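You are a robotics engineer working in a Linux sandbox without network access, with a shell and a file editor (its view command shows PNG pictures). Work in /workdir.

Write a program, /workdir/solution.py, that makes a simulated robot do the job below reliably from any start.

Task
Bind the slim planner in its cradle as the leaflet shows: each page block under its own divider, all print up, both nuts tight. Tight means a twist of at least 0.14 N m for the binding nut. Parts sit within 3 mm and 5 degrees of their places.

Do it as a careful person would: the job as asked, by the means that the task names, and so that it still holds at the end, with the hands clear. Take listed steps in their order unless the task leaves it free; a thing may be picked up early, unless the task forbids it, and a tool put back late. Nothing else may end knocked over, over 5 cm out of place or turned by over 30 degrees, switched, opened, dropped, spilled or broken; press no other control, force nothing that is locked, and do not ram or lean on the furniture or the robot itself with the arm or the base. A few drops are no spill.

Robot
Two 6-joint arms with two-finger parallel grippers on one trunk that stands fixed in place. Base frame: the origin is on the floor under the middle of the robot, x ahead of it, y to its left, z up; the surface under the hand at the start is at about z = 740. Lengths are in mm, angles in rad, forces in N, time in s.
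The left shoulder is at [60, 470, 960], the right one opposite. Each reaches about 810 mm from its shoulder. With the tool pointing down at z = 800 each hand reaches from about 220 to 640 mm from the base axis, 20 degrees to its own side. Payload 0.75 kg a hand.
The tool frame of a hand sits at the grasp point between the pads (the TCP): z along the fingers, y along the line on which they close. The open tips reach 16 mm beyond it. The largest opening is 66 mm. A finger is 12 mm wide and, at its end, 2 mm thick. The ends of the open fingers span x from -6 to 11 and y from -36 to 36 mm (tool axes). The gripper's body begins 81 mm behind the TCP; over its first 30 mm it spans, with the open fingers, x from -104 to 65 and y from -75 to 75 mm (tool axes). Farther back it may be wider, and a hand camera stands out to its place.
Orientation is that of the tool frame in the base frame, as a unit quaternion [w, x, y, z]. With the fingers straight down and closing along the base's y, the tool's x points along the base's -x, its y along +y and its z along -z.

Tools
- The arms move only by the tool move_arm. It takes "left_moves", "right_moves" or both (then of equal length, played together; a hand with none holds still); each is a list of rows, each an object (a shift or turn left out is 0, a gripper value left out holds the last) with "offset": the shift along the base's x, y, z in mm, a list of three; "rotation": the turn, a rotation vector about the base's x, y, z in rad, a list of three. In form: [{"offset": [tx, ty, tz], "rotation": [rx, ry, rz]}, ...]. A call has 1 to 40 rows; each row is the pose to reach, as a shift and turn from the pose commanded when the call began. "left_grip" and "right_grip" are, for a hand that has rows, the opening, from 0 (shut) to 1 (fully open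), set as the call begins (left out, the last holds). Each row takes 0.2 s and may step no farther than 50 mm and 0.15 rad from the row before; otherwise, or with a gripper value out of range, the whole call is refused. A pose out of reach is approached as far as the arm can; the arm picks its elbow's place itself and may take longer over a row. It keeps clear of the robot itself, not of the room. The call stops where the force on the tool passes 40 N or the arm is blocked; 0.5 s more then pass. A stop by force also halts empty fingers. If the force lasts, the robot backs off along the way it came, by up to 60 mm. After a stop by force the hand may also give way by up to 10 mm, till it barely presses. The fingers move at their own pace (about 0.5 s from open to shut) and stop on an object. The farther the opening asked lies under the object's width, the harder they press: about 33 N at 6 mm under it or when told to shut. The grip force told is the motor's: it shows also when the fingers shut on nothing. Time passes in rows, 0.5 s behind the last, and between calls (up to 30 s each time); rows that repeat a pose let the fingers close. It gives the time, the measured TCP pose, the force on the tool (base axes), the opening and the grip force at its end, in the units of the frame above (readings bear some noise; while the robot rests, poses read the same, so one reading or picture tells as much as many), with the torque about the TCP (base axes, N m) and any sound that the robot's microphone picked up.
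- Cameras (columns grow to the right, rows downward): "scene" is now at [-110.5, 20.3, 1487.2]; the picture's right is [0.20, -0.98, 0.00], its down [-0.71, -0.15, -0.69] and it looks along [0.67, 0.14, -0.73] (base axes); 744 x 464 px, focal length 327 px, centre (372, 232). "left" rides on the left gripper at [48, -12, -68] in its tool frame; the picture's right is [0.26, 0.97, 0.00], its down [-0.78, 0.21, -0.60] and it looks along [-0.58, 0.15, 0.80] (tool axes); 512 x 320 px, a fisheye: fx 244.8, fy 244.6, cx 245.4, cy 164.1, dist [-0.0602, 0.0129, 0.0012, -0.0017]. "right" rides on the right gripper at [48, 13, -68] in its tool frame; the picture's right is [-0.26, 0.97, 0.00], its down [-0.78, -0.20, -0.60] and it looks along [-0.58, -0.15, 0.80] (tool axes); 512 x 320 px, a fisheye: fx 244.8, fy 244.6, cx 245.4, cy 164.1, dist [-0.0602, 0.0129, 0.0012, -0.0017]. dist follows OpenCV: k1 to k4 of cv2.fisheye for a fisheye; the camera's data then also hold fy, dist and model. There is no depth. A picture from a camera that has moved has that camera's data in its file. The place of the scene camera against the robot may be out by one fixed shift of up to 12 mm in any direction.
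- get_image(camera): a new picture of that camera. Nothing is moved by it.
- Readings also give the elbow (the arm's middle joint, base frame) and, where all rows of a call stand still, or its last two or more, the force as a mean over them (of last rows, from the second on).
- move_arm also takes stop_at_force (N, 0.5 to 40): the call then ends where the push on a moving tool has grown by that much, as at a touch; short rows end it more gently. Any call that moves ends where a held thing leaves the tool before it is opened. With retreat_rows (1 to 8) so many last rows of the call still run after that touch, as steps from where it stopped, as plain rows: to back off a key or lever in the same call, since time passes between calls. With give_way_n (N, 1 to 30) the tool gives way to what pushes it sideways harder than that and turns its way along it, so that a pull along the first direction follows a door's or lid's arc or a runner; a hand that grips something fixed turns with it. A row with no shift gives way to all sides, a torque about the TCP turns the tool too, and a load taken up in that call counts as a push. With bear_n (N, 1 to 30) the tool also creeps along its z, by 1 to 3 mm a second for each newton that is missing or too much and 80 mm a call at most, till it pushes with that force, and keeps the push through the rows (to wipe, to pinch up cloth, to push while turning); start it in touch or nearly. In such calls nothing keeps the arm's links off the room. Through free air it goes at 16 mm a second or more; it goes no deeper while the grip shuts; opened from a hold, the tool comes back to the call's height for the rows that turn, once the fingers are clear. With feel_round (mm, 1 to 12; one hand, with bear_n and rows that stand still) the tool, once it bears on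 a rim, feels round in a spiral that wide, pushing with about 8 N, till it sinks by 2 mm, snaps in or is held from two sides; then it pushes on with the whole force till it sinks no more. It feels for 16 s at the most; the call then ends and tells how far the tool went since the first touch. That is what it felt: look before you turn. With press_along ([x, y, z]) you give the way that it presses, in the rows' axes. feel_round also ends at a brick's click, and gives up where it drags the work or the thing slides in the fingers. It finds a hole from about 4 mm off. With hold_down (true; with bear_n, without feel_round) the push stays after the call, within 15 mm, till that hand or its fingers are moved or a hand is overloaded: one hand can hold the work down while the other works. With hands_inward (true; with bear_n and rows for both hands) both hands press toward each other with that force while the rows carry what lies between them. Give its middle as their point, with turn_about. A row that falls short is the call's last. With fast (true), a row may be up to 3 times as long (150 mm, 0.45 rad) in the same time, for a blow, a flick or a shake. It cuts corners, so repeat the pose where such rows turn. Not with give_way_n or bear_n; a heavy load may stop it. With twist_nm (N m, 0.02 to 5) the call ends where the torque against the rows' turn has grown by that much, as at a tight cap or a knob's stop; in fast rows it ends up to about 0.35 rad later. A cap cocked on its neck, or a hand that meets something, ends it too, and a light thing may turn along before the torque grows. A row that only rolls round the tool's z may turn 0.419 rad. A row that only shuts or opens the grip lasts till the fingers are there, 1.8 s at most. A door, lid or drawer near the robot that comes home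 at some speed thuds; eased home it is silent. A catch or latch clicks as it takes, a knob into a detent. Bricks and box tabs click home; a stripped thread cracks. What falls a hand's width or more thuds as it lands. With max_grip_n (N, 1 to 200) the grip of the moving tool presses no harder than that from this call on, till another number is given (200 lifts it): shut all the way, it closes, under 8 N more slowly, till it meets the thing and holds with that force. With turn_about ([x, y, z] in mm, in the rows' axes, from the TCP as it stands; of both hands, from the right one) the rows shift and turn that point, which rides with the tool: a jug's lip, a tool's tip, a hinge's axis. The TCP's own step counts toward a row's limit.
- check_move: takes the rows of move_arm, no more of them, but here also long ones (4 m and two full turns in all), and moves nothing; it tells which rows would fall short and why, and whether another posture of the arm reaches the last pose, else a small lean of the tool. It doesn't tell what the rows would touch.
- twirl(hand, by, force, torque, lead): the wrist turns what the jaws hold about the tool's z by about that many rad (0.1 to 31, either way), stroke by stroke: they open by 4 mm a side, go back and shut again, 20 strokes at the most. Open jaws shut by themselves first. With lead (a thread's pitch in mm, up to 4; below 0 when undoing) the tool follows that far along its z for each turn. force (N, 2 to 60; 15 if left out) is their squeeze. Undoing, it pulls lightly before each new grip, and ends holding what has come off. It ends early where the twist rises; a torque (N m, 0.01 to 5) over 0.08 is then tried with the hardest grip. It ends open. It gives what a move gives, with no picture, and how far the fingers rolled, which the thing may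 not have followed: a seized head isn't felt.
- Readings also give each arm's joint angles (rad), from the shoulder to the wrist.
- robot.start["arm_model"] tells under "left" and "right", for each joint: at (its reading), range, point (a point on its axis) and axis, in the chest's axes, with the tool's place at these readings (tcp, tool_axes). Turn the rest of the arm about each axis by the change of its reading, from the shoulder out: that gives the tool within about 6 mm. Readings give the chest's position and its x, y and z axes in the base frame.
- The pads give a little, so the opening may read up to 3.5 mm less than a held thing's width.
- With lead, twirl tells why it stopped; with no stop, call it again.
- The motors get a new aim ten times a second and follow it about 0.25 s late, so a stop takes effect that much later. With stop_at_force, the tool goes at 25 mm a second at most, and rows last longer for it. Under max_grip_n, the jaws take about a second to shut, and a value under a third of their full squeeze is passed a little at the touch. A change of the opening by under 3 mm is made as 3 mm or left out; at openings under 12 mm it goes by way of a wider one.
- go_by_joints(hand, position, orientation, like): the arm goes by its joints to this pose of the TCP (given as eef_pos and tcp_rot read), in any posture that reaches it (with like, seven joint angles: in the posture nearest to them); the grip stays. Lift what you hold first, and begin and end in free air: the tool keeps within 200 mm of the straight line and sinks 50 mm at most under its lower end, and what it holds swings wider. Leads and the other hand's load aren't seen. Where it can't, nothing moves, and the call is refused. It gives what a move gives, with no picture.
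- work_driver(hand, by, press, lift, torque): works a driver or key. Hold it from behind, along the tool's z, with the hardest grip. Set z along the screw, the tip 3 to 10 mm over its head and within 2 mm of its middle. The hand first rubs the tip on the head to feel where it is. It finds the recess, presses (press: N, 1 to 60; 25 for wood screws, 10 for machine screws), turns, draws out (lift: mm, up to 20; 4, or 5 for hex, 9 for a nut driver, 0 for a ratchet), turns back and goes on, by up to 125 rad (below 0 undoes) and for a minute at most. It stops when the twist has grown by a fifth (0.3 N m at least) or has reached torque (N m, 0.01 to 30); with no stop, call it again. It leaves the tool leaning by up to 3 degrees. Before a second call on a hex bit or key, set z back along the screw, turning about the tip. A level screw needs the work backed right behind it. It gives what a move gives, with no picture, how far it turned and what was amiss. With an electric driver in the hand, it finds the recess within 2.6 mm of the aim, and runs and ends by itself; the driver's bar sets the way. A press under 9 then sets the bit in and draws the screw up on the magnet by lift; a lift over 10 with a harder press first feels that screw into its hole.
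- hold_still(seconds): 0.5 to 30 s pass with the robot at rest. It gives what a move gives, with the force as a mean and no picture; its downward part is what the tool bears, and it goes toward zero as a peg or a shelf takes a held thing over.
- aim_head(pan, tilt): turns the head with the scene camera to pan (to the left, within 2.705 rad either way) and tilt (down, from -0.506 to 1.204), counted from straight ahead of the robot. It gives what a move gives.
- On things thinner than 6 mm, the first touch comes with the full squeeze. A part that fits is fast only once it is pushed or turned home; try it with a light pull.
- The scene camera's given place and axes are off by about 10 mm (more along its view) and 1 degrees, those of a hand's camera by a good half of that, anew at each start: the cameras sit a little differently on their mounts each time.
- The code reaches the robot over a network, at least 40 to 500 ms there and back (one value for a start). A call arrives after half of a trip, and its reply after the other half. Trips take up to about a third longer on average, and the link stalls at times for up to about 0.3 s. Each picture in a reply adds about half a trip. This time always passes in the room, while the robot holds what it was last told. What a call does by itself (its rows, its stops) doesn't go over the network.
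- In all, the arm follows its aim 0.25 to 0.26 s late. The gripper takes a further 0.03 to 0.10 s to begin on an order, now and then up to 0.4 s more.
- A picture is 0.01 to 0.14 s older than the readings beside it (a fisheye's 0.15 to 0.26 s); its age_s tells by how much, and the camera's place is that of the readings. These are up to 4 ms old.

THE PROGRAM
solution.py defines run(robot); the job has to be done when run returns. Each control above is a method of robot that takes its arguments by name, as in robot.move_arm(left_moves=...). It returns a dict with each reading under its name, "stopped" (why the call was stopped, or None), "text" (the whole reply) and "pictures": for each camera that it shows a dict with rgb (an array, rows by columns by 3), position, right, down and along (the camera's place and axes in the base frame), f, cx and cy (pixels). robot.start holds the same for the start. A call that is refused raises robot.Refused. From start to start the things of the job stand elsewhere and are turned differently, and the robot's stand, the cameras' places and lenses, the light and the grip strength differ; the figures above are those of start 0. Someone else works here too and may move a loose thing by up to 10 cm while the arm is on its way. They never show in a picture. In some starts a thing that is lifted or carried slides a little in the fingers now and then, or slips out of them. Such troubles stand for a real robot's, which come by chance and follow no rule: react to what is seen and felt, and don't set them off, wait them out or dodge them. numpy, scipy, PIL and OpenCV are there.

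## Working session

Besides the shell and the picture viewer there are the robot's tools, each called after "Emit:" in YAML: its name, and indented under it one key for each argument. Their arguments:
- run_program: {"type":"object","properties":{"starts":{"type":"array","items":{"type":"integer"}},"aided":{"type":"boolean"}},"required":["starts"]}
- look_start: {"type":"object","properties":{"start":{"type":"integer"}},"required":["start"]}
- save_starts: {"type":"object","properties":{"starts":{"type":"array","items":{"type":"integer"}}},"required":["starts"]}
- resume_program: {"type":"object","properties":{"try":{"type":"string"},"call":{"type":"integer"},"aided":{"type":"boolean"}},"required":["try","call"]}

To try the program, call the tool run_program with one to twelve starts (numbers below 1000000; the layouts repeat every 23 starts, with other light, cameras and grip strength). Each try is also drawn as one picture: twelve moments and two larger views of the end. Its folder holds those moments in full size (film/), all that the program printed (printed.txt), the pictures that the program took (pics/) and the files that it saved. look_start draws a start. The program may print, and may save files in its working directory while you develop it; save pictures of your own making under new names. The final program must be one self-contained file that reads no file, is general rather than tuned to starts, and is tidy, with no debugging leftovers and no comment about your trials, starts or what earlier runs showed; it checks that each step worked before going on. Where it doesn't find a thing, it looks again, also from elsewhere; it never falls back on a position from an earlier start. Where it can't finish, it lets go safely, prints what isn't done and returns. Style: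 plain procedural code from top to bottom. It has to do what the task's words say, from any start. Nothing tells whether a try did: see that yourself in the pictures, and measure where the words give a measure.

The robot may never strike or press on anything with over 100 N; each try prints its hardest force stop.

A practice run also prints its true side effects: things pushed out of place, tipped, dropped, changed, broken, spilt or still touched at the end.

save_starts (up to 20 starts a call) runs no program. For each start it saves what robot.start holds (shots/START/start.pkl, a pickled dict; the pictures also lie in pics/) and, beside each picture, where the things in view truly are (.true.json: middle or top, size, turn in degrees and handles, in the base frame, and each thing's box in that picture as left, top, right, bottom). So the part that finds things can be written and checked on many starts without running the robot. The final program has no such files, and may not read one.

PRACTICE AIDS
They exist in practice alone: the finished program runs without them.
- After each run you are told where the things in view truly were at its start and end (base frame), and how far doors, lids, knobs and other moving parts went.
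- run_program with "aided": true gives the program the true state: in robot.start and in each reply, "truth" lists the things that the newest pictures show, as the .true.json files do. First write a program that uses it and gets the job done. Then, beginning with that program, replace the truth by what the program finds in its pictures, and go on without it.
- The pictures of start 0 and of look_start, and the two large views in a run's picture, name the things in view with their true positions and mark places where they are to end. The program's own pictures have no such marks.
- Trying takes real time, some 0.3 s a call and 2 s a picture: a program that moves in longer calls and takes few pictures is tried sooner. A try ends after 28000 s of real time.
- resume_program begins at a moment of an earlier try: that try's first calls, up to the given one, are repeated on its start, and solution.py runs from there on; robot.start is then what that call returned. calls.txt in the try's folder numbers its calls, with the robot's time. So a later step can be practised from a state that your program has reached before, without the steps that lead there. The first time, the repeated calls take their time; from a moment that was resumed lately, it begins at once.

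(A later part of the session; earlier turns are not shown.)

```bash
cd /workdir && cat src/a_geom.py src/b_arm.py
```

```text
"""Binds the slim planner: stacks its sheets on the two posts in the leaflet's order, then sets on both nuts and
tightens them.

The head's camera finds things roughly, and the hands' cameras measure them closely, once arms and cameras have been
calibrated on the sheets themselves. Each step is checked by sight or by feel, and done anew if it has not worked.
"""
import itertools
from functools import partial
from types import SimpleNamespace

import cv2
import numpy as np
from scipy.ndimage import gaussian_filter1d, map_coordinates, maximum_filter1d
from scipy.spatial.transform import Rotation


class Trouble(Exception):
    """A step did not work out; the text tells which."""


# ---------------------------------------------------------------- poses (4 x 4, mm and rad)

def shift(x=0.0, y=0.0, z=0.0):
    pose = np.eye(4)
    pose[:3, 3] = x, y, z
    return pose


def turn(axis, angle):
    """A turn about the x, y or z axis."""
    i = 'xyz'.index(axis)
    j, k = (i + 1) % 3, (i + 2) % 3
    pose = np.eye(4)
    pose[j, j] = pose[k, k] = np.cos(angle)
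    pose[k, j] = np.sin(angle)
    pose[j, k] = -pose[k, j]
    return pose


def twist(six):
    """The pose for a shift and a rotation vector."""
    pose = shift(*six[:3])
    pose[:3, :3] = Rotation.from_rotvec(six[3:6]).as_matrix()
    return pose


def inverse(pose):
    back = np.eye(4)
    back[:3, :3] = pose[:3, :3].T
    back[:3, 3] = -pose[:3, :3].T @ pose[:3, 3]
    return back


def apply(pose, points):
    return np.asarray(points, float) @ pose[:3, :3].T + pose[:3, 3]


def gap(goal, pose):
    """The shift and the rotation vector that lead from pose to goal."""
    rotation = Rotation.from_matrix(goal[:3, :3] @ pose[:3, :3].T).as_rotvec()
    return np.r_[goal[:3, 3] - pose[:3, 3], rotation]


def heading(pose):
    return np.arctan2(pose[1, 0], pose[0, 0])


def same_way(pose, other):
    return np.cos(heading(pose) - heading(other)) > 0


def tilt(pose):
    return np.arccos(np.clip(pose[2, 2], -1, 1))


def level(pose):
    """The pose without its tilt."""
    return shift(*pose[:3, 3]) @ turn('z', heading(pose))


def at_height(pose, z):
    return shift(z=z - pose[2, 3]) @ pose


def leaning(pitch, roll=0.0):
    """Fingers down and leaning ahead (+x) by pitch, closing along y, with the camera ahead of them."""
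    return turn('x', roll) @ turn('y', -pitch) @ turn('x', np.pi)


# ---------------------------------------------------------------- the arms

UPPER_ARM, FOREARM, HAND = (59.5, 300.0), 300.0, 199.8
FULL_OPENING = 66.0
JOINT_LOW = np.array([-3.0, -1.7, 0.36, -2.9, 0.12, -2.98])
JOINT_HIGH = np.array([3.0, 1.22, 3.0, 2.9, 2.1, 2.98])
JOINT_SCATTER = np.array([0.8, 2.0, 2.5, 2.0, 2.5, 2.5]) / 1000
JOINT_SETS = [np.flatnonzero(used) for used in itertools.product((0, 1), repeat=6) if any(used)]


def make_arm(robot, name):
    """All that is known of an arm: its camera's mount, its joints' zero errors, and where it took what it holds."""
    side = 1 if name == 'left' else -1
    shoulder = np.add(robot.start['arm_model'][name]['point'][1], robot.start['chest position'])
    right, along = np.array([0.2562 * side, 0.9666, 0.0]), np.array([-0.577, 0.153 * side, 0.802])
    mount = shift(47.8, -12.3 * side, -67.7)
    mount[:3, :3] = Rotation.from_matrix(np.c_[right, np.cross(along, right), along]).as_matrix()
    arm = SimpleNamespace(robot=robot, name=name, side=side, shoulder=shoulder, mount=mount, zero=np.zeros(6),
                          source=None)
    take_reading(arm, robot.start)
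    arm.aim = arm.joints.copy()
    return arm


def forward(arm, joints):
    """The tool's pose at these joint angles, and the pose of each joint's axis (along its z)."""
    waist = shift(*arm.shoulder) @ turn('z', -arm.side * joints[0])
    upper = waist @ turn('y', joints[1])
    fore = upper @ shift(UPPER_ARM[0], 0, UPPER_ARM[1]) @ turn('y', joints[2])
    wrist = fore @ shift(z=FOREARM) @ turn('z', -arm.side * joints[3])
    hand = wrist @ turn('y', joints[4])
    tool = hand @ turn('z', -arm.side * joints[5]) @ shift(z=HAND)
    axes = [-arm.side * waist[:3, 2], upper[:3, 1], fore[:3, 1], -arm.side * wrist[:3, 2], hand[:3, 1],
            -arm.side * tool[:3, 2]]
    return tool, np.array(axes), np.array([link[:3, 3] for link in (waist, upper, fore, wrist, hand, hand)])


def jacobian(arm, joints, point):
    """How a point that rides with the tool shifts, and the tool turns, with each joint."""
    _, axes, pivots = forward(arm, joints)
    return np.c_[np.cross(axes, point - pivots), axes].T


def joints_for(arm, tool):
    """The joint readings at which the tool truly has this pose, or None if it is out of reach."""
    out = apply(tool, [0, 0, -HAND]) - arm.shoulder
    upper, span = np.hypot(*UPPER_ARM), np.linalg.norm(out)
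    if not 100 < span < upper + FOREARM:
        return None
    bearing, slope = np.arctan2(out[1], out[0]), np.arctan2(np.hypot(out[0], out[1]), out[2])
    shoulder = slope - np.arccos((upper ** 2 + span ** 2 - FOREARM ** 2) / (2 * upper * span)) - np.arctan2(*UPPER_ARM)
    fore = slope + np.arccos((FOREARM ** 2 + span ** 2 - upper ** 2) / (2 * FOREARM * span))
    wrist = (inverse(turn('z', bearing) @ turn('y', fore)) @ tool)[:3, :3]
    swivel, roll = np.arctan2(wrist[1, 2], wrist[0, 2]), np.arctan2(wrist[2, 1], -wrist[2, 0])
    bend = np.arccos(wrist[2, 2])
    joints = np.array([-arm.side * bearing, shoulder, fore - shoulder, -arm.side * swivel, bend, -arm.side * roll])
    joints -= arm.zero
    return joints if (joints > JOINT_LOW).all() and (joints < JOINT_HIGH).all() else None


def joints_within_reach(arm, tool):
    joints = None if tool is None else joints_for(arm, tool)
    if joints is None:
        raise Trouble(f'a place is out of the reach of the {arm.name} arm')
    return joints


def in_reach(arm, tool, spare=0.12):
    """Whether the arm gets there with so many rad to spare in every joint."""
    joints = joints_for(arm, tool)
    return joints is not None and (joints > JOINT_LOW + spare).all() and (joints < JOINT_HIGH - spare).all()


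def take_reading(arm, reply):
    """Keeps the opening, and the joint angles refined by the finer reading of the tool's pose."""
    joints = np.delete(reply[arm.name + '_joint angles'], 2)
    read = shift(*reply[arm.name + '_eef_pos'])
    read[:3, :3] = Rotation.from_quat(np.roll(reply[arm.name + '_tcp_rot'], -1)).as_matrix()
    weight = np.array([0.01, 0.01, 0.01, 1, 1, 1])
    slope = jacobian(arm, joints, read[:3, 3]) * weight[:, None]
    error = gap(read, forward(arm, joints)[0]) * weight
    arm.joints = joints + np.linalg.solve(slope.T @ slope + np.eye(6), slope.T @ error)
    arm.opening = reply[arm.name + '_grip_width']
    arm.reply = reply


def tool_pose(arm):
    return forward(arm, arm.joints + arm.zero)[0]


def friction_lead(arm, joints, way):
    """How far each motor's aim must lie from its joint to move it this way (1, -1; 0 to leave it at rest)."""
    sag = 4.4e-5 * np.linalg.norm((forward(arm, joints)[0][:3, 3] - arm.shoulder)[:2])
    middle = np.array([0.0, -sag - 0.001, -0.008, 0.0, 0.0, 0.0])
    return middle + way * np.array([0.002, sag - 0.002, 0.006, 0.003, 0.004, 0.004])


def order(arm, control, **arguments):
    """Calls one of the robot's controls and keeps this arm's readings."""
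    try:
        take_reading(arm, getattr(arm.robot, control)(**arguments))
    except arm.robot.Refused as refusal:
        raise Trouble(f'the robot refused a move ({refusal})') from None
    return arm.reply


def send(arm, aims, **options):
    """Plays a list of motor aims (joint angles) as rows, in as many calls as that takes."""
    poses, last = [], arm.aim
    for aim in aims:
        step = gap(forward(arm, aim)[0], forward(arm, last)[0])
        count = 1 + int(max(np.linalg.norm(step[:3]) / 42, np.linalg.norm(step[3:]) / 0.142,
                            np.abs(aim - last).max() / 0.3))
        poses += [last + (aim - last) * (i + 1) / count for i in range(count)]
        last = aim
    for first in range(0, len(poses), 21):
        batch, start = poses[first:first + 21], forward(arm, arm.aim)[0]
        steps = [gap(forward(arm, aim)[0], start) for aim in batch]
        rows = [{'offset': step[:3].tolist(), 'rotation': step[3:].tolist()} for step in steps]
        reply = order(arm, 'move_arm', **{arm.name + '_moves': rows}, **options)
        arm.aim = batch[-1]
        if reply['stopped'] or 'out of reach' in reply['text']:
            arm.aim = arm.joints.copy()
            if 'left the tool' in str(reply['stopped']):
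                arm.source = None
            raise Trouble(f"the {arm.name} arm did not get through: {reply['stopped'] or 'out of reach'}")


def aims_along(arm, path, share=1.0):
    """The aims that take the joints along a path, each led by its friction the way that it is going."""
    ways = share * np.clip(np.diff(path, axis=0) / 0.002, -1, 1)
    aims = [joints + friction_lead(arm, joints, way) for joints, way in zip(path, [0.8 * ways[0], *ways])]
    return aims + aims[-1:]


def follow(arm, path):
    send(arm, aims_along(arm, [arm.joints, *path]))


def way_to(arm, goal, step):
    """The joints' path to a pose with the wrist in a straight line, turning the tool the way round that they allow."""
    start, end = tool_pose(arm), joints_within_reach(arm, goal)
    wrist = apply(start, [0, 0, -HAND])
    way = apply(goal, [0, 0, -HAND]) - wrist
    leans = [turn('z', -heading(pose)) @ shift(*-pose[:3, 3]) @ pose for pose in (start, goal)]
    lean = gap(leans[1], leans[0])
    short = (heading(goal) - heading(start) + np.pi) % (2 * np.pi) - np.pi
    for swing in (short, short - 2 * np.pi * np.sign(short)):
        count = int(max(np.linalg.norm(way) / step, np.hypot(swing, np.linalg.norm(lean)) / 0.11)) + 1
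        path = [joints_for(arm, shift(*wrist + share * way) @ turn('z', heading(start) + share * swing)
                           @ twist(share * lean) @ leans[0] @ shift(z=HAND))
                for share in np.arange(1, count + 1) / count]
        path = [joints for joints in path if joints is not None]
        if np.abs(np.diff([arm.joints] + path, axis=0)).max() < 1.0:
            return path
    return np.linspace(arm.joints, end, int(np.abs(end - arm.joints).max() / 0.08) + 2)[1:]


def travel(arm, goal, step=35.0):
    follow(arm, way_to(arm, goal, step))


def nudge(arm, error, point, weight):
    """One small correction, made with those joints that are likely to leave the least weighted error."""
    slope, wanted, best = weight @ jacobian(arm, arm.joints + arm.zero, point), weight @ error, None
    for used in JOINT_SETS:
        part = slope[:, used]
        step = np.linalg.solve(part.T @ part + np.eye(len(used)) * 100, part.T @ wanted)
        left = np.sum((wanted - part @ step) ** 2) + np.sum((part * JOINT_SCATTER[used]) ** 2) + 100 * step @ step
        if best is None or left < best[0]:
            best = left, used, step
    step = np.zeros(6)
    step[best[1]] = best[2]
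    move_joints(arm, step)


def move_joints(arm, step):
    """Moves some joints a little while the others stay at rest."""
    way = np.sign(step)
    lead, present = friction_lead(arm, arm.joints, way), arm.aim - arm.joints
    lead += way * np.clip(way * (present - lead), 0, 0.012)
    send(arm, [arm.joints + step + lead] * 2)


def settle(arm, goal, tolerance, held=np.eye(4), tries=10, on_arc=False):
    """Corrects until held, a pose in the tool's axes, is within tolerance (across, height, tilt, heading) of goal.

    With on_arc, it may stand higher or lower along the arc on which the shoulder alone moves it."""
    weight = np.diag(1 / np.array(tolerance)[[0, 0, 1, 2, 2, 3]])
    if on_arc:
        arc = jacobian(arm, arm.joints + arm.zero, goal[:3, 3])[:3, 1]
        weight[:2, 2] = -arc[:2] / arc[2] / tolerance[0]
    for attempt in range(tries + 1):
        now = tool_pose(arm) @ held
        error = gap(goal, now)
        if np.hypot(*(weight @ error)[:2]) < 1 and np.abs(weight @ error).max() < 1:
            return True
        if attempt < tries:
            nudge(arm, error, now[:3, 3], weight)
    return False


def grip_order(arm, opening, force=200):
    return {arm.name + '_grip': min(opening / FULL_OPENING, 1.0), 'max_grip_n': force}


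def set_grip(arm, opening, force=200, wait=3):
    """Opens or shuts the fingers to so many mm while the arm rests."""
    send(arm, [arm.joints + friction_lead(arm, arm.joints, 0)] * wait, **grip_order(arm, opening, force))


def jump(arm, goal):
    """Goes to a pose in free air by its joints, which also makes the motors' aim known exactly."""
    aim = joints_within_reach(arm, goal)
    pose = forward(arm, aim)[0]
    orientation = np.roll(Rotation.from_matrix(pose[:3, :3]).as_quat(), 1)
    order(arm, 'go_by_joints', hand=arm.name, position=pose[:3, 3].tolist(), orientation=orientation.tolist(),
          like=np.insert(aim, 2, 0).tolist())
    arm.aim = aim
```

```bash
cd /workdir && cat src/c_sight.py
```

```text
# ---------------------------------------------------------------- pictures

HUES = dict(pink=(353, 22, 0.28), yellow=(50, 14, 0.52), green=(106, 28, 0.3), teal=(173, 20, 0.38),
            blue=(212, 16, 0.27))  # middle, spread, least saturation
PAINTS = dict(pink=(230, 100, 120), yellow=(250, 210, 40), green=(80, 190, 60), teal=(20, 130, 115),
              blue=(90, 150, 220))
FINGER_HULL = np.array([[-1.2, 0, 15.6], [8.6, 0, 15.6], [8.6, 2, 15.6], [-1.2, 2, 15.6], [-9, 2, -6], [-18, 3, -40],
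                        [-20, 3, -75], [13, 0, -40], [15, -1, -75], [14, 13, -10], [24, 26, -40], [26, 40, -75]])


def project(view, points):
    """The pixels of points given in the camera's axes."""
    lens = view.lens
    if 'dist' not in lens:
        return points[..., :2] / np.maximum(points[..., 2:], 1) * lens['f'] + [lens['cx'], lens['cy']]
    radius = np.hypot(points[..., 0], points[..., 1]) + 1e-9
    angle = np.arctan2(radius, points[..., 2])
    bent = angle * np.polyval([*lens['dist'][::-1], 1], np.minimum(angle, 1.5) ** 2)
    return points[..., :2] * (bent / radius)[..., None] * [lens['f'], lens['fy']] + [lens['cx'], lens['cy']]


def sample(image, pixels):
    return map_coordinates(image, [pixels[..., 1], pixels[..., 0]], order=1, cval=0.0)


def colour_map(rgb, colour):
    """How much (0 to 1) each pixel has this colour."""
    hue, saturation, _ = cv2.split(cv2.cvtColor(cv2.GaussianBlur(rgb, (0, 0), 0.7) / 255, cv2.COLOR_RGB2HSV))
    red, green, blue = cv2.split(rgb)
    brightest, dullest = np.max([red, green, blue], axis=0), np.min([red, green, blue], axis=0)
    if colour == 'white':
        return np.clip((dullest - 100) / 45, 0, 1) * (saturation < np.where(np.abs(hue - 36) < 14, 0.42, 0.27))
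    if colour == 'brass':
        deep = np.clip((saturation - 0.62) / 0.15, 0, 1) * (np.abs(hue - 38) < 26) * (brightest > 25)
        shining = np.clip((hue - 41) / 4, 0, 1) * (hue < 70) * np.clip((saturation - 0.3) / 0.1, 0, 1)
        shining *= brightest > 170
        glare = np.clip((np.minimum(red, green) - 225) / 15, 0, 1)
        _, patch, extent, _ = cv2.connectedComponentsWithStats(np.uint8(glare > 0))
        return np.max([deep, shining, glare * (extent[:, 2:4].max(axis=1) < 80)[patch]], axis=0)
    middle, spread, least = HUES[colour]
    fitting = (np.abs((hue - middle + 180) % 360 - 180) < spread) & (saturation > least - 0.08 * (brightest > 240))
    strength = (brightest - dullest) * fitting
    return np.minimum(strength / np.maximum(cv2.dilate(cv2.blur(strength, (3, 3)), np.ones((11, 11))), 30), 1)


def make_view(picture, camera):
    """A picture with its camera's pose, its map of brass, and the map of where it shows the room."""
    rgb = np.asarray(picture['rgb'], np.float32)
    clear = np.zeros(rgb.shape[:2], np.float32)
    clear[3:-3, 3:-3] = 1
    return SimpleNamespace(lens=picture, rgb=rgb, camera=camera, clear=clear, brass=colour_map(rgb, 'brass'))


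def look(arm):
    """A view from a hand's camera once that has come to rest, with the fingers and the lens's rim masked."""
    order(arm, 'hold_still', seconds=0.5)
    view = make_view(arm.robot.get_image(camera=arm.name)['pictures'][arm.name], tool_pose(arm) @ arm.mount)
    view.arm, view.joints, view.opening = arm, arm.joints.copy(), arm.opening
    mask_fingers(view)
    return view


def mask_fingers(view):
    rows, columns = np.indices(view.clear.shape)
    view.clear[np.hypot(columns - view.lens['cx'], rows - view.lens['cy']) > 242] = 0
    for side in (-1, 1):
        corners = apply(inverse(view.arm.mount), (FINGER_HULL + [0, view.opening / 2, 0]) * [1, side, 1])
        outline = cv2.convexHull(np.round(project(view, corners)).astype(np.int32))
        cv2.fillPoly(view.clear, [outline], 0)
        cv2.polylines(view.clear, [outline], True, 0, 7)


# ---------------------------------------------------------------- fitting outlines to edges

def find_edges(view, image, pose, points, along, outward, window, least):
    """Where a grey image falls, or a coloured one changes, most steeply across an outline.

    The pose is the outline's in the camera's axes. Gives the pixels, the directions across the outline, and which
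    of the points were found."""
    pixels = project(view, apply(pose, points))
    tangent = project(view, apply(pose, points + 0.1 * along)) - pixels
    across = tangent[:, ::-1] * [1, -1] / (np.linalg.norm(tangent, axis=1, keepdims=True) + 1e-9)
    across *= np.sign(np.sum(across * (project(view, apply(pose, points + 0.1 * outward)) - pixels), axis=1))[:, None]
    steps = np.arange(-window - 3, window + 3.01, 0.25)
    profiles = [sample(layer, pixels[:, None] + across[:, None] * steps[:, None])
                for layer in np.atleast_3d(image).transpose(2, 0, 1)]
    fall = -4 * gaussian_filter1d(profiles, 3, axis=2, order=1, mode='nearest')
    fall = fall[0] if len(fall) == 1 else np.linalg.norm(fall, axis=0)
    each, peak = np.arange(len(points)), fall[:, 12:-12].argmax(axis=1) + 12
    before, top, after = fall[each, peak - 1], fall[each, peak], fall[each, peak + 1]
    found = (top > least) & (top >= before) & (top >= after)
    finer = np.clip((after - before) / (2 * (2 * top - before - after) + 1e-9), -1, 1)
    return pixels + across * (steps[peak] + finer / 4)[:, None], across, found


def misses(view, pose, points, edges, across):
    return np.sum((edges - project(view, apply(pose, points))) * across, axis=1)


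def solve(residuals, start, sigma, soft, rounds=6):
    """Robust least squares, with the unknowns held to about sigma round zero.

    Gives the unknowns, the residuals, and the information that the residuals hold on the unknowns."""
    unknowns, sigma = np.array(start, float), np.array(sigma, float)
    for _ in range(rounds):
        now = residuals(unknowns)
        slope = np.array([residuals(unknowns + 1e-5 * unit) - now for unit in np.eye(len(sigma))]).T / 1e-5
        weighted = slope / (1 + (now / soft) ** 2)[:, None]
        information = weighted.T @ slope
        unknowns -= np.linalg.solve(information + np.diag(sigma ** -2), weighted.T @ now + unknowns / sigma ** 2)
    return unknowns, residuals(unknowns), information


def finger_outline(opening):
    """Points on the fingers' outline as the hand's camera sees it, with their directions along it and outward."""
    rows = [([x, 0, 15.6], [1, 0, 0], [0, 0, 1]) for x in np.linspace(1.3, 6.1, 4)]
    rows += [([-1.2 - 0.36 * t, 0.1 * t, 15.6 - t], [-0.36, 0.1, -1], [-1, -0.3, 0]) for t in np.arange(2, 26, 2)]
    rows += [([8.6 + 0.2 * t, 1.96 + 0.43 * t, 15.6 - t], [0.2, 0.43, -1], [0.5, 1, 0.5])
             for t in np.arange(2, 20, 1.5)]
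    one = np.array(rows, float)
    one[:, 0, 1] += opening / 2
    return np.concatenate([one, one * [1, -1, 1]]).transpose(1, 0, 2)


def fit_mount(arm, views):
    """Finds how the camera sits on the hand from views of the fingers at several openings; tells whether it did."""
    outlines = [finger_outline(view.opening) for view in views]
    images = [-view.rgb.mean(axis=2) for view in views]
    best = None
    for start in itertools.product((0, -6, 6), (0, -6, 6), (0, -8, 8)):
        change = np.r_[start, 0, 0, 0]
        for window in (16, 10, 5, 2.5):
            edges = [find_edges(view, image, inverse(arm.mount @ twist(change)), *outline, window, 12)
                     for view, image, outline in zip(views, images, outlines)]

            def residuals(six):
                pose = inverse(arm.mount @ twist(six))
                return np.concatenate([misses(view, pose, outline[0], pixels, across)[found] / 0.5
                                       for view, outline, (pixels, across, found) in zip(views, outlines, edges)])

            change, left, information = solve(residuals, change, [8] * 3 + [0.01] * 3, window / 3)
        share = np.sum(np.abs(left) < 1.2) / sum(len(outline[0]) for outline in outlines)
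        if best is None or share > best[0]:
            best = share, change, information
        if share > 0.8:
            break
    if best[0] < 0.6:
        return False
    arm.finger_fit = arm.mount = arm.mount @ twist(best[1])
    arm.finger_weight = weigher(best[2], [0.1] * 3 + [0.0005] * 3, [8] * 3 + [0.01] * 3)
    return True


def weigher(information, floor, ceiling):
    """The matrix that turns errors into standard deviations, which are kept between floor and ceiling."""
    spread = np.linalg.inv(information + np.diag(np.power(ceiling, -2.0))) + np.diag(np.square(floor))
    return np.linalg.inv(np.linalg.cholesky(spread))


# ---------------------------------------------------------------- the sheets
# A sheet's pose lies in the middle of its printed face, with x along it and y toward its holes.

POST_SPAN, HOLE_RADIUS, POST_HEIGHT = 100.0, 3.25, 48.0
PAGE = (-71.0, 61.0, -24.2, 10.8)
TAB_LENGTH, TAB_WIDTH = 34.0, 8.0


def oblong(left, right, low, high):
    """Points on an oblong's sides, each with its outward direction."""
    xs, ys = np.arange(left + 4, right - 3.9, 3.5), np.arange(low + 3, high - 2.9, 2.5)
    return ([([x, y, 0], [0, out, 0]) for y, out in ((low, -1), (high, 1)) for x in xs]
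            + [([x, y, 0], [out, 0, 0]) for x, out in ((left, -1), (right, 1)) for y in ys])


def make_face(name, colour, size, tab, printed):
    """One face of a sheet with the edges by which it is measured; tab tells where along it a divider's tab lies."""
    length, width, thickness = size
    holes = np.array([[x, 21.0 if 'cover' in name else 17.5, 0.0] for x in (-POST_SPAN / 2, POST_SPAN / 2)])
    spokes = [turn('z', angle)[:3, 0] for angle in np.arange(14) * np.pi / 7]
    features = {'rim': oblong(-length / 2, length / 2, -width / 2, width / 2)}
    if tab is not None:
        features['rim'] = [(at, out) for at, out in features['rim']
                           if out[1] >= 0 or abs(at[0] - tab) > TAB_LENGTH / 2 + 3]
    if printed and 'block' in name:
        features = {'rim': [(at, out) for at, out in features['rim'] if out[1] >= 0], 'page': oblong(*PAGE)}
    if name != 'back cover':
        features['hole'] = [(hole + HOLE_RADIUS * spoke, -spoke) for hole in holes for spoke in spokes]
    points, outward = np.array(sum(features.values(), []), float).transpose(1, 0, 2)
    kind = np.array([kind for kind, rows in features.items() for _ in rows])
    return SimpleNamespace(name=name, colour=colour, length=length, width=width, thickness=thickness, tab=tab,
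                           printed=printed, holes=holes, points=points, outward=outward, kind=kind, pose=None)


def make_sheet(name, colour, size, tab=None):
    """A sheet, known by its printed face. Its flip leads from the pose of either face to that of the other."""
    sheet = make_face(name, colour, size, tab, True)
    sheet.reverse = make_face(name, colour, size, tab and -tab, False)
    sheet.flip = shift(z=-sheet.thickness) @ turn('y', np.pi)
    return sheet


def upper_face(sheet, pose):
    """The face that is up when the sheet has this pose, and where that lies in the sheet's axes."""
    return (sheet, np.eye(4)) if pose[2, 2] > 0 else (sheet.reverse, sheet.flip)


def leaflet_order():
    """The sheets from the bottom of the planner to its top."""
    sheets = [make_sheet('back cover', 'teal', (156, 60, 3))]
    for colour, tab in (('pink', -54), ('yellow', -18), ('green', 18), ('blue', 54)):
        sheets.append(make_sheet(colour + ' block', colour, (148, 51, 7)))
        sheets.append(make_sheet(colour + ' divider', colour, (148, 51, 2), tab))
    return sheets + [make_sheet('front cover', 'teal', (156, 60, 3))]


def pattern(sheet, x, y):
    """How much the sheet's colour, and white, speak for it at these places of its face."""
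    beyond = np.maximum(np.abs(x) - sheet.length / 2, np.abs(y) - sheet.width / 2)
    if sheet.tab is not None:
        beyond_tab = np.maximum(np.abs(x - sheet.tab) - TAB_LENGTH / 2, np.abs(y + sheet.width / 2) - TAB_WIDTH)
        beyond = np.minimum(beyond, beyond_tab)
    colour = np.clip(-beyond, -1, 1) * (beyond < 9)
    colour[np.hypot(np.abs(x) - POST_SPAN / 2, y - sheet.holes[0, 1]) < HOLE_RADIUS] = -4
    if sheet.printed and sheet.name == 'front cover':
        colour[(np.abs(x) < 42) & (y > -24) & (y < 14)] = 0.15
    if 'page' not in sheet.kind:
        return {sheet.colour: colour, 'white': np.minimum(colour, 0)}
    page = (x > PAGE[0]) & (x < PAGE[1]) & (y > PAGE[2]) & (y < PAGE[3])
    return {sheet.colour: np.where(page, -0.7, np.where(colour > 0, 2 * colour, colour)),
            'white': np.where(page, 0.7, -0.3 * np.abs(colour))}


def search(view, sheet, guess, reach, swing, allowed=None):
    """The pose in the plane of guess, within reach (mm) and swing (rad), that suits the sheet's colours best.

    Gives it with a score from 0 to 1. With allowed, only those places count for which that gives true."""
    cell, half = (2.0, 46) if reach < 150 else (3.0, 31)
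    count = int(reach / cell) + half
    x, y = np.meshgrid(*[np.arange(-count, count + 1) * cell] * 2, indexing='ij')
    places = apply(guess, np.stack([x, y, 0 * x], axis=-1))
    pixels = project(view, apply(inverse(view.camera), places))
    clear = sample(view.clear, pixels) * (allowed(places) if allowed else True)
    middle = np.s_[count - half:count + half + 1, count - half:count + half + 1]
    maps, best = {}, (-np.inf,)
    for angle in np.linspace(-swing, swing, 2 * int(swing / 0.06) + 1):
        cos, sin = np.cos(angle), np.sin(angle)
        weights = pattern(sheet, cos * x[middle] + sin * y[middle], cos * y[middle] - sin * x[middle])
        maps = maps or {name: sample(colour_map(view.rgb, name), pixels) * clear for name in weights}
        score = sum(cv2.matchTemplate(maps[name], np.float32(weight), cv2.TM_CCORR) for name, weight in weights.items())
        i, j = np.unravel_index(score.argmax(), score.shape)
        if score[i, j] > best[0]:
            best = score[i, j], i, j, angle, sum(np.maximum(weight, 0) for weight in weights.values())
    score, i, j, angle, wanted = best
    seen = max(np.sum(wanted * clear[i:i + 2 * half + 1, j:j + 2 * half + 1]), 0.45 * wanted.sum())
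    return guess @ shift(x[i + half, 0], y[0, j + half]) @ turn('z', angle), score / seen


def contrast(view, sheet):
    """An image in which the sheet is bright against its holes and what lies round it."""
    if sheet.name == 'front cover':
        return view.rgb[..., 1] - np.minimum(view.rgb[..., 0], view.rgb[..., 2])
    paint = np.subtract(PAINTS[sheet.colour], np.mean(PAINTS[sheet.colour]))
    return view.rgb @ np.float32(paint / np.linalg.norm(paint))


def fit_sheet(view, sheet, guess, sigma, windows=(9, 5, 3, 2)):
    """Fits the sheet's outline and holes, with its pose held to about sigma (in its own axes) round guess.

    Gives the pose, the information on it, and the shares of the outline in view and of the holes that agree."""
    start, change, on_page = inverse(view.camera) @ guess, np.zeros(7), sheet.kind == 'page'
    along = np.cross(sheet.outward, [0, 0, 1])
    layers = [(~on_page, contrast(view, sheet))] + [(on_page, view.rgb.min(axis=2))] * int(on_page.any())
    pixels, across, found = np.zeros((len(along), 2)), np.zeros((len(along), 2)), np.zeros(len(along), bool)
    for window in windows:
        pose = start @ twist(change)
        for own, image in layers:
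            pixels[own], across[own], found[own] = find_edges(view, image, pose, sheet.points[own], along[own],
                                                              sheet.outward[own], window, 4)
        expected = project(view, apply(pose, sheet.points))
        flank = -misses(view, pose, sheet.points - [0, 0, sheet.thickness], expected, across)
        shown = (sample(view.clear, expected) > 0.99) & ((flank < 0.7) | (sheet.kind != 'rim'))
        used = shown & found

        def residuals(seven):
            return (misses(view, start @ twist(seven), sheet.points[used], pixels[used], across[used]) - seven[6]) / 0.5

        change, left, information = solve(residuals, change, [*sigma, 0.3], window / 2.5)
    good = np.zeros(len(used), bool)
    good[used] = np.abs(left) < 1.8
    shared = information[6, :6]
    information = information[:6, :6] - np.outer(shared, shared) / (information[6, 6] + 0.3 ** -2)
    return SimpleNamespace(pose=guess @ twist(change), share=good.sum() / max(shown.sum(), 0.4 * len(shown)),
                           holes=np.sum(good & (sheet.kind == 'hole')) / 28, information=information)


def covers(thing, places, margin=0.0):
    """Which of the places lie over or under a flat, oblong thing."""
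    half = np.add([thing.length / 2, thing.width / 2], margin)
    return (np.abs(apply(inverse(thing.pose), places)[..., :2]) < half).all(axis=-1)


def sight(view, sheet, guess, reach, swing, sigma, allowed=None, least=0.7):
    """Searches for a sheet and fits it, either way round. Gives the fit, or None if the view does not show it well."""
    pose, score = search(view, sheet, guess, reach, swing, allowed)
    if score < 0.35:
        return None
    fits = [fit_sheet(view, sheet, pose @ turn('z', angle), sigma) for angle in (0, np.pi)]
    fit = fits[1] if fits[1].holes > fits[0].holes + 0.3 else fits[0]
    return fit if fit.share > least else None


def facing(view, pose):
    """The cosine of the angle at which a view meets a face; below zero from behind."""
    eye = apply(inverse(pose), view.camera[:3, 3])
    return eye[2] / np.linalg.norm(eye)


def shows_print(view, sheet, pose):
    """Whether the middle of the face at this pose is broken by anything that is not of the sheet's own colour."""
    x, y = np.meshgrid(np.arange(-42, 42.1, 0.7), np.arange(-15, 9.1, 0.7))
    pixels = project(view, apply(inverse(view.camera) @ pose, np.stack([x, y, 0 * x], axis=-1)))
    shown = sample(view.clear, pixels) > 0.99
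    return np.sum(shown & (sample(colour_map(view.rgb, sheet.colour), pixels) < 0.7)) >= 0.06 * shown.sum()


def see_mat(view, mat):
    """Brings the pose of the board's dark mat up to date from those of its edges that a view shows close by."""
    rim = oblong(-mat.length / 2, mat.length / 2, -mat.width / 2, mat.width / 2)
    points, outward = np.array(rim).transpose(1, 0, 2)
    start, change, along = inverse(view.camera) @ mat.pose, np.zeros(3), np.cross(outward, [0, 0, 1])
    for window in (20, 8, 3):
        pose = start @ shift(*change[:2]) @ turn('z', change[2])
        pixels, across, found = find_edges(view, -view.rgb[..., 0], pose, points, along, outward, window, 12)
        used = found & (sample(view.clear, pixels) > 0.99) & (np.linalg.norm(apply(pose, points), axis=1) < 230)

        def residuals(three):
            moved = start @ shift(*three[:2]) @ turn('z', three[2])
            return misses(view, moved, points[used], pixels[used], across[used]) / 1.5

        change, _, _ = solve(residuals, change, [4, 4, 0.01], window / 8)
    mat.pose = mat.pose @ shift(*change[:2]) @ turn('z', change[2])


# ---------------------------------------------------------------- the nuts
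# A nut's pose lies in its middle, with z along its bore.

NUT_RADIUS, NUT_HEIGHT, BORE_RADIUS = 10.0, 10.0, 2.5
SPOKES = np.array([turn('z', angle)[:3, 0] for angle in np.arange(28) * np.pi / 14])


def brass_spots(view, middle, reach, allowed=None):
    """The places within reach of middle where the view shows a patch of brass of a nut's size, the likeliest first."""
    x, y = np.meshgrid(*[np.arange(-reach - 20, reach + 20.1, 2.0)] * 2, indexing='ij')
    places = np.stack([x, y, 0 * x], axis=-1) + middle
    pixels = project(view, apply(inverse(view.camera), places))
    brass = sample(view.brass * view.clear, pixels) * (allowed(places) if allowed else True)
    radius = 2.0 * np.hypot(*np.indices((21, 21)) - 10)
    disc, ring = radius < NUT_RADIUS, (radius > 15) & (radius < 21)
    score = cv2.filter2D(np.float32(brass), -1, disc / disc.sum() - 1.5 * ring / ring.sum())
    peaks = (score > 0.2) & (score == cv2.dilate(score, np.ones((11, 11))))
    return places[peaks][np.argsort(-score[peaks])]


def nut_outline(view, pose):
    """Points on the edges that a nut shows to a view, their directions along and outward, and which are the bore's."""
    eye = apply(inverse(pose), view.camera[:3, 3])
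    up, toward = np.array([0, 0, np.sign(eye[2])]), eye * [1, 1, 0] / np.hypot(*eye[:2])
    sides = SPOKES[(SPOKES @ eye - NUT_RADIUS) > 0.12 * np.linalg.norm(eye)]
    rings = [(SPOKES, NUT_RADIUS, 1), (sides, NUT_RADIUS, -1),
             (SPOKES[::2] if abs(eye[2]) > 0.3 * np.linalg.norm(eye) else [], BORE_RADIUS, 1)]
    rows = [(radius * spoke + face * up * NUT_HEIGHT / 2, np.cross(spoke, up), spoke + face * up)
            for spokes, radius, face in rings for spoke in spokes]
    bore = np.arange(len(rows)) >= len(SPOKES) + len(sides)
    if np.hypot(*eye[:2]) > 0.5 * np.linalg.norm(eye):
        angle = np.arccos(NUT_RADIUS / np.hypot(*eye[:2]))
        flanks = [apply(turn('z', side * angle), toward) for side in (-1, 1)]
        rows += [(NUT_RADIUS * flank + z * up, up, flank) for flank in flanks for z in (-2.5, 0, 2.5)]
    return *np.array(rows).transpose(1, 0, 2), np.r_[bore, np.zeros(len(rows) - len(bore), bool)]


def fit_nut(view, guess, sigma, windows=(4, 2.5, 1.5)):
    """Fits a nut's edges, with its pose held to about sigma (in its own axes) round guess.

    Gives the pose, and the share of the edges in view that agrees."""
    start, change, image = inverse(view.camera) @ guess, np.zeros(7), np.dstack([view.rgb, 60 * view.brass])
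    for window in windows:
        points, along, outward, bore = nut_outline(view, guess @ twist(change))
        pixels, across, found = find_edges(view, image, start @ twist(change), points, along, outward, window, 5)
        shown = sample(view.clear, pixels) > 0.99
        used = shown & found

        def residuals(seven):
            off = misses(view, start @ twist(seven), points[used], pixels[used], across[used])
            return (off - seven[6] * bore[used]) / 0.5

        change, left, _ = solve(residuals, change, [*sigma, 0.5], window / 2, rounds=4)
    share = np.sum(np.abs(left) < 1.5) / max(shown.sum(), 0.5 * len(shown))
    return SimpleNamespace(pose=guess @ twist(change), share=share)


def silhouette(view, pose, margin):
    """Evenly spread pixels on the silhouette of a nut that is larger by margin all round."""
    rims = [(NUT_RADIUS + margin) * SPOKES + [0, 0, face * (NUT_HEIGHT / 2 + margin)] for face in (-1, 1)]
    hull = cv2.convexHull(np.float32(project(view, apply(inverse(view.camera) @ pose, np.concatenate(rims)))))[:, 0]
    way = np.r_[0, np.cumsum(np.linalg.norm(np.roll(hull, -1, axis=0) - hull, axis=1))]
    return np.transpose([np.interp(np.arange(28) / 28 * way[-1], way[:-1], axis, period=way[-1]) for axis in hull.T])


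def nut_likeness(view, pose, shifts=np.zeros(3)):
    """How well (up to 1) the brass in a view fills a nut's silhouette, keeps within it, and leaves its bore dark.

    With shifts (mm), it gives that for each of them."""
    back = inverse(view.camera)
    moves = (project(view, apply(back, pose[:3, 3] + shifts)) - project(view, apply(back, pose[:3, 3])))[..., None, :]
    inside, outside = (sample(view.brass, moves + silhouette(view, pose, margin)).mean(axis=-1)
                       for margin in (-1.6, 2.0))
    eye = apply(inverse(pose), view.camera[:3, 3])
    face, facing = [0, 0, np.sign(eye[2]) * NUT_HEIGHT / 2], np.clip(abs(eye[2]) / np.linalg.norm(eye) / 0.2 - 1, 0, 1)
    circles = (project(view, apply(back @ pose, radius * SPOKES[::2] + face)) for radius in (1.2, 5))
    bore, ring = (sample(view.rgb[..., 0], moves + circle).mean(axis=-1) for circle in circles)
    return (0.9 - 0.2 * facing) * (inside - outside) + 0.3 * facing * (1 - bore / (ring + 1))


def see_nut(view, spot, floor):
    """The pose of a nut near a spot, be it flat, leaning or on edge, on a surface at about this height; or None."""
    ray, steps, guesses = spot - view.camera[:3, 3], np.arange(-12, 12.1, 1.2), []
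    shifts = np.array([[x, y, 0] for x in steps for y in steps if np.hypot(x, y) < 12.1])
    for lean, count in ((0, 1), (0.55, 12), (1.05, 12), (np.pi / 2, 16)):
        height = floor + NUT_RADIUS * np.sin(lean) + NUT_HEIGHT / 2 * np.cos(lean)
        middle = shift(*spot + ray * (height - spot[2]) / ray[2])
        poses = [middle @ turn('z', angle) @ turn('y', lean) for angle in np.arange(count) * 2 * np.pi / count]
        likeness = np.array([nut_likeness(view, pose, shifts) for pose in poses])
        guesses += [shift(*shifts[likeness[i].argmax()]) @ poses[i] for i in np.argsort(-likeness.max(axis=1))[:3]]
    fits = [fit_nut(view, guess, [3, 3, 3, *[0.15 if tilt(guess) else 0.002] * 2, 0.001]) for guess in guesses]
    scores = [fit.share + nut_likeness(view, fit.pose) + 0.1 * (tilt(fit.pose) < 0.05) for fit in fits]
    return fits[np.argmax(scores)].pose if max(scores) > 1.28 else None


def see_tip(view, tip):
    """Where the tip of a post lies, from its brass against the cover within 7 mm of this pose; or None."""
    x, y = np.meshgrid(*[np.arange(-80, 81) * 0.15] * 2, indexing='ij')
    pixels = project(view, apply(inverse(view.camera) @ tip, np.stack([x, y, 0 * x], axis=-1)))
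    brass = np.clip(sample(view.rgb[..., 0] - view.rgb[..., 2], pixels) / 45, 0, 1)
    eye, middle = apply(inverse(tip), view.camera[:3, 3]), np.s_[47:-47, 47:-47]
    off_axis = np.min([np.hypot(x[middle] - share * eye[0], y[middle] - share * eye[1])
                       for share in np.arange(1, 10) / eye[2]], axis=0)
    post, ring = off_axis < BORE_RADIUS, (off_axis > BORE_RADIUS) & (off_axis < 4)
    score = cv2.matchTemplate(brass, np.float32(post / post.sum() - ring / ring.sum()), cv2.TM_CCORR)
    i, j = np.unravel_index(score.argmax(), score.shape)
    return tip @ shift(x[i + 33, j + 33], y[i + 33, j + 33]) if score[i, j] > 0.45 else None


def tip_in_bore(view, nut):
    """How bright the middle of the bore is, a little way down, against the nut's face."""
    def brightness(radius, z):
        circle = project(view, apply(inverse(view.camera) @ nut, radius * SPOKES + [0, 0, z]))
        return sample(view.rgb[..., 0], circle).mean()

    return brightness(0.7, 0.5) / brightness(4.5, NUT_HEIGHT / 2)


# ---------------------------------------------------------------- calibration

def calibrate(arms, sheets, sightings):
    """Fits the joints' zero errors, the cameras' mounts and the sheets' level poses to sightings (view, sheet, fit)."""
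    floor, ceiling = [0.2] * 3 + [0.002] * 3, [30] * 3 + [0.3] * 3
    measured = [(inverse(fit.pose) @ view.camera, weigher(fit.information / 3, floor, ceiling))
                for view, _, fit in sightings]
    views = list({id(view): view for view, _, _ in sightings}.values())
    starts = [sheet.pose for sheet in sheets]

    def residuals(unknowns):
        errors = []
        for arm, own in zip(arms, unknowns[:12 * len(arms)].reshape(-1, 12)):
            arm.zero, arm.mount = own[:6], arm.finger_fit @ twist(own[6:])
            errors.append(arm.finger_weight @ own[6:])
        for sheet, start, own in zip(sheets, starts, unknowns[12 * len(arms):].reshape(-1, 4)):
            sheet.pose = shift(*own[:3]) @ start @ turn('z', own[3])
        for view in views:
            view.camera = forward(view.arm, view.joints + view.arm.zero)[0] @ view.arm.mount
        for (view, sheet, _), (camera, weight) in zip(sightings, measured):
            error = camera @ inverse(view.camera) @ sheet.pose
            rotation = (error[[2, 0, 1], [1, 2, 0]] - error[[1, 2, 0], [2, 0, 1]]) / 2
            errors.append(weight @ np.r_[error[:3, 3], rotation])
        return np.concatenate(errors)

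    sigma = ([0.06] * 6 + [8] * 3 + [0.02] * 3) * len(arms) + [40, 40, 10, 0.2] * len(sheets)
    unknowns = np.zeros(len(sigma))
    for soft in (100, 10, 2.5):
        unknowns, left, _ = solve(residuals, unknowns, sigma, soft, rounds=3)
    return left
```

```bash
cd /workdir && cat src/d_setup.py src/g_job.py
```

```text
# ---------------------------------------------------------------- getting to know the place

TABLE_Z, MAT_Z, SHEET_Z = 740.0, 749.0, 762.0
MAT_LENGTH, MAT_WIDTH, BOARD_RIM = 750.0, 290.0, 5.0
TRAVEL_Z = 875.0
LOOSE = [10, 10, 10, 0.1, 0.1, 0.1]


def resting_pose(arm):
    return shift(390, 420 * arm.side, 950) @ turn('z', 0.4 * arm.side) @ leaning(0.2)


def overview(robot, pan=0.0, tilt_down=0.85):
    """A view from the head."""
    robot.aim_head(pan=pan, tilt=tilt_down)
    picture = robot.get_image(camera='scene')['pictures']['scene']
    camera = shift(*picture['position'])
    camera[:3, :3] = Rotation.from_matrix(np.c_[picture['right'], picture['down'], picture['along']]).as_matrix()
    return make_view(picture, camera)


def find_board(view):
    """The binding board's mat, as the largest dark patch that the table surrounds."""
    x, y = np.meshgrid(np.arange(240, 900, 2.0), np.arange(-560, 560, 2.0), indexing='ij')
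    places = np.stack([x, y, 0 * x + MAT_Z], axis=-1)
    light = sample(view.rgb[..., 0] + view.rgb[..., 1], project(view, apply(inverse(view.camera), places)))
    for share in (0.55, 0.47, 0.4, 0.33, 0.65):
        dark = cv2.morphologyEx(np.uint8(light < share * np.percentile(light, 70)), cv2.MORPH_OPEN, np.ones((3, 3)))
        count, labels = cv2.connectedComponents(dark, connectivity=4)
        sizes = np.bincount(labels.ravel(), minlength=count)
        sizes[np.r_[0, labels[0], labels[-1], labels[:, 0], labels[:, -1]]] = 0
        middle, size, angle = cv2.minAreaRect(np.float32(places[labels == sizes.argmax()][:, :2]))
        if np.abs(np.sort(size) - [MAT_WIDTH, MAT_LENGTH]).max() < 35:
            pose = shift(*middle, MAT_Z) @ turn('z', np.radians(angle if size[0] > size[1] else angle + 90))
            return SimpleNamespace(pose=pose, length=MAT_LENGTH, width=MAT_WIDTH)
    return None


def find_layout(robot, sheets):
    """Gives the board and sets the sheets' rough poses, from the head's camera."""
    for pan, tilt_down in ((0, 0.85), (0.15, 0.75), (-0.15, 0.95), (0, 0.7)):
        view = overview(robot, pan, tilt_down)
        board, found = find_board(view), []
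        for sheet in sheets if board else []:
            sheet.pose, score = search(view, sheet, at_height(board.pose, SHEET_Z), 420, np.pi, lambda places: covers(
                board, places, 25) & ~np.any([covers(other, places) for other in found], axis=0))
            if score > 0.3:
                found.append(sheet)
        if len(found) == len(sheets):
            return board
    raise Trouble('the board with all its sheets is not to be seen')


def study_fingers(arm):
    """Looks at the fingers against the bare table, to learn how the camera sits."""
    for x, y in ((290, 330), (300, 450), (280, 240)):
        travel(arm, shift(x, y * arm.side, 840) @ turn('z', np.pi) @ leaning(0.43))
        views = []
        for opening in (28, 46, FULL_OPENING):
            set_grip(arm, opening)
            views.append(look(arm))
        if fit_mount(arm, views):
            return
    raise Trouble(f'the {arm.name} camera does not show its fingers')


def reachable(arm, tool, spare=0.12):
    """The pose, drawn toward the shoulder as far as it takes to be within reach, or None."""
    inward = (arm.shoulder - tool[:3, 3]) * [1, 1, 0]
    poses = (shift(*inward * distance / np.linalg.norm(inward)) @ tool for distance in range(0, 240, 3))
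    return next((pose for pose in poses if in_reach(arm, pose, spare)), None)


def bearing(arm, pose):
    """The direction from the shoulder to a pose."""
    return np.arctan2(*(pose[:3, 3] - arm.shoulder)[1::-1])


def viewpoint(arm, pose, pitch, roll, yaw):
    """A tool pose whose camera stands over a place, or as near to that as the arm reaches."""
    tool = turn('z', bearing(arm, pose) + arm.side * yaw) @ leaning(pitch, arm.side * roll)
    return reachable(arm, at_height(shift(*pose[:3, 3] - (tool @ arm.mount)[:3, 3] * 0.7) @ tool, TRAVEL_Z - 10))


def survey(arm, sheets):
    """Views of the sheets on this arm's side, with the wrist held in varied ways."""
    near = sorted(sheets, key=lambda sheet: np.linalg.norm(sheet.pose[:3, 3] - arm.shoulder))[:7]
    near.sort(key=lambda sheet: -arm.side * sheet.pose[1, 3])
    holds = [(0.55, 0.1, 0.6), (0.15, -0.15, 0.5), (0.4, 0.2, 1.0), (0.55, -0.2, 0.5), (0.25, 0.1, 1.2)]
    views = []
    for sheet, hold in zip(near + near[::-1], itertools.cycle(holds)):
        tool = viewpoint(arm, sheet.pose, *hold)
        if tool is not None:
            travel(arm, tool)
            views.append(look(arm))
    return views


def learn_from(views, arms, sheets):
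    """Finds the sheets in the survey's views and calibrates on them; tells whether that worked."""
    for reach, sigma in ((60, LOOSE), (24, LOOSE), (10, np.multiply(LOOSE, 0.3))):
        sightings = [(view, sheet, sight(view, sheet, sheet.pose, reach, 0.15, sigma)) for view in views
                     for sheet in sheets if np.linalg.norm((sheet.pose[:3, 3] - view.camera[:3, 3])[:2]) < 160]
        sightings = [sighting for sighting in sightings if sighting[2]]
        for sheet in sheets:
            if any(seen is sheet and not same_way(fit.pose, sheet.pose) for _, seen, fit in sightings):
                sheet.pose = sheet.pose @ turn('z', np.pi)
        sightings = [(view, sheet, fit) for view, sheet, fit in sightings if same_way(fit.pose, sheet.pose)]
        errors = calibrate(arms, sheets, sightings)
        if DEBUG: DEBUG(sightings, errors)
    fewest = min(sum(view.arm is arm for view, _, _ in sightings) for arm in arms)
    return fewest >= 8 and np.median(np.abs(errors)) < 1.5
DEBUG = None


def get_ready(work):
    """Finds the board and the sheets, and calibrates both arms on them."""
    sheets, views = leaflet_order(), []
    for arm in work.arms:
        jump(arm, shift(330, 400 * arm.side, 950) @ turn('z', np.pi) @ leaning(0))
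    work.board = find_layout(work.robot, sheets)
    for arm in work.arms:
        study_fingers(arm)
        travel(arm, at_height(tool_pose(arm), 920))
        views += survey(arm, sheets)
        travel(arm, resting_pose(arm))
    rough = np.mean([sheet.pose[:3, 3] for sheet in sheets], axis=0)
    if not learn_from(views, work.arms, sheets):
        raise Trouble('the arms could not be calibrated')
    work.head_fix = shift(*(np.mean([sheet.pose[:3, 3] for sheet in sheets], axis=0) - rough))
    work.board.pose = work.head_fix @ work.board.pose
    work.back, work.loose = sheets[0], sheets[1:]
    work.rests = [sheet.pose @ shift(z=-sheet.thickness) for sheet in work.loose]


# ---------------------------------------------------------------- the job

def prepare(work):
    """Gets to know the place, and has each arm measure the planner for itself."""
    get_ready(work)
    for arm in work.arms:
        arm.planner = see_planner(work, arm, work.back.pose)
        if arm.planner is None:
            raise Trouble('the back cover is not seen in its cradle')


def tighten(work, post):
    """Screws a nut down; if that fails, makes sure that it is on its post and begins anew."""
    try:
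        screw_down(work, post)
    except Trouble as trouble:
        recover(work, trouble)
        put_nut_on(work, post)
        screw_down(work, post)


def persist(work, step, *things):
    """Does a step, and begins it anew up to twice if it goes wrong."""
    for _ in range(2):
        try:
            return step(work, *things)
        except Trouble as trouble:
            recover(work, trouble)
    return step(work, *things)


def bind_planner(work):
    """Does the leaflet's steps in their order, and strikes each off the list of what is left."""
    persist(work, prepare)
    for sheet in list(work.loose):
        bind_sheet(work, sheet)
        work.left.remove(sheet.name)
    posts = work.back.holes[::-1]
    for post in posts:
        put_nut_on(work, post)
    work.left.remove('putting the nuts on')
    for post in [*posts, posts[0]]:
        persist(work, tighten, post)
    work.left.remove('tightening the nuts')


def run(robot):
    arms = [make_arm(robot, name) for name in ('left', 'right')]
    steps = [sheet.name for sheet in leaflet_order()[1:]] + ['putting the nuts on', 'tightening the nuts']
    work = SimpleNamespace(robot=robot, arms=arms, bound=[], nuts=[], left=steps)
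    try:
        bind_planner(work)
        print('The planner is bound.')
    except (Trouble, np.linalg.LinAlgError) as trouble:
        print(f'Stopped: {trouble}. Not done: {", ".join(work.left)}.')
    for arm in work.arms:
        let_go(work, arm)
        try:
            park(arm)
        except Trouble as trouble:
            print(f'The hand stays where it is: {trouble}.')
```

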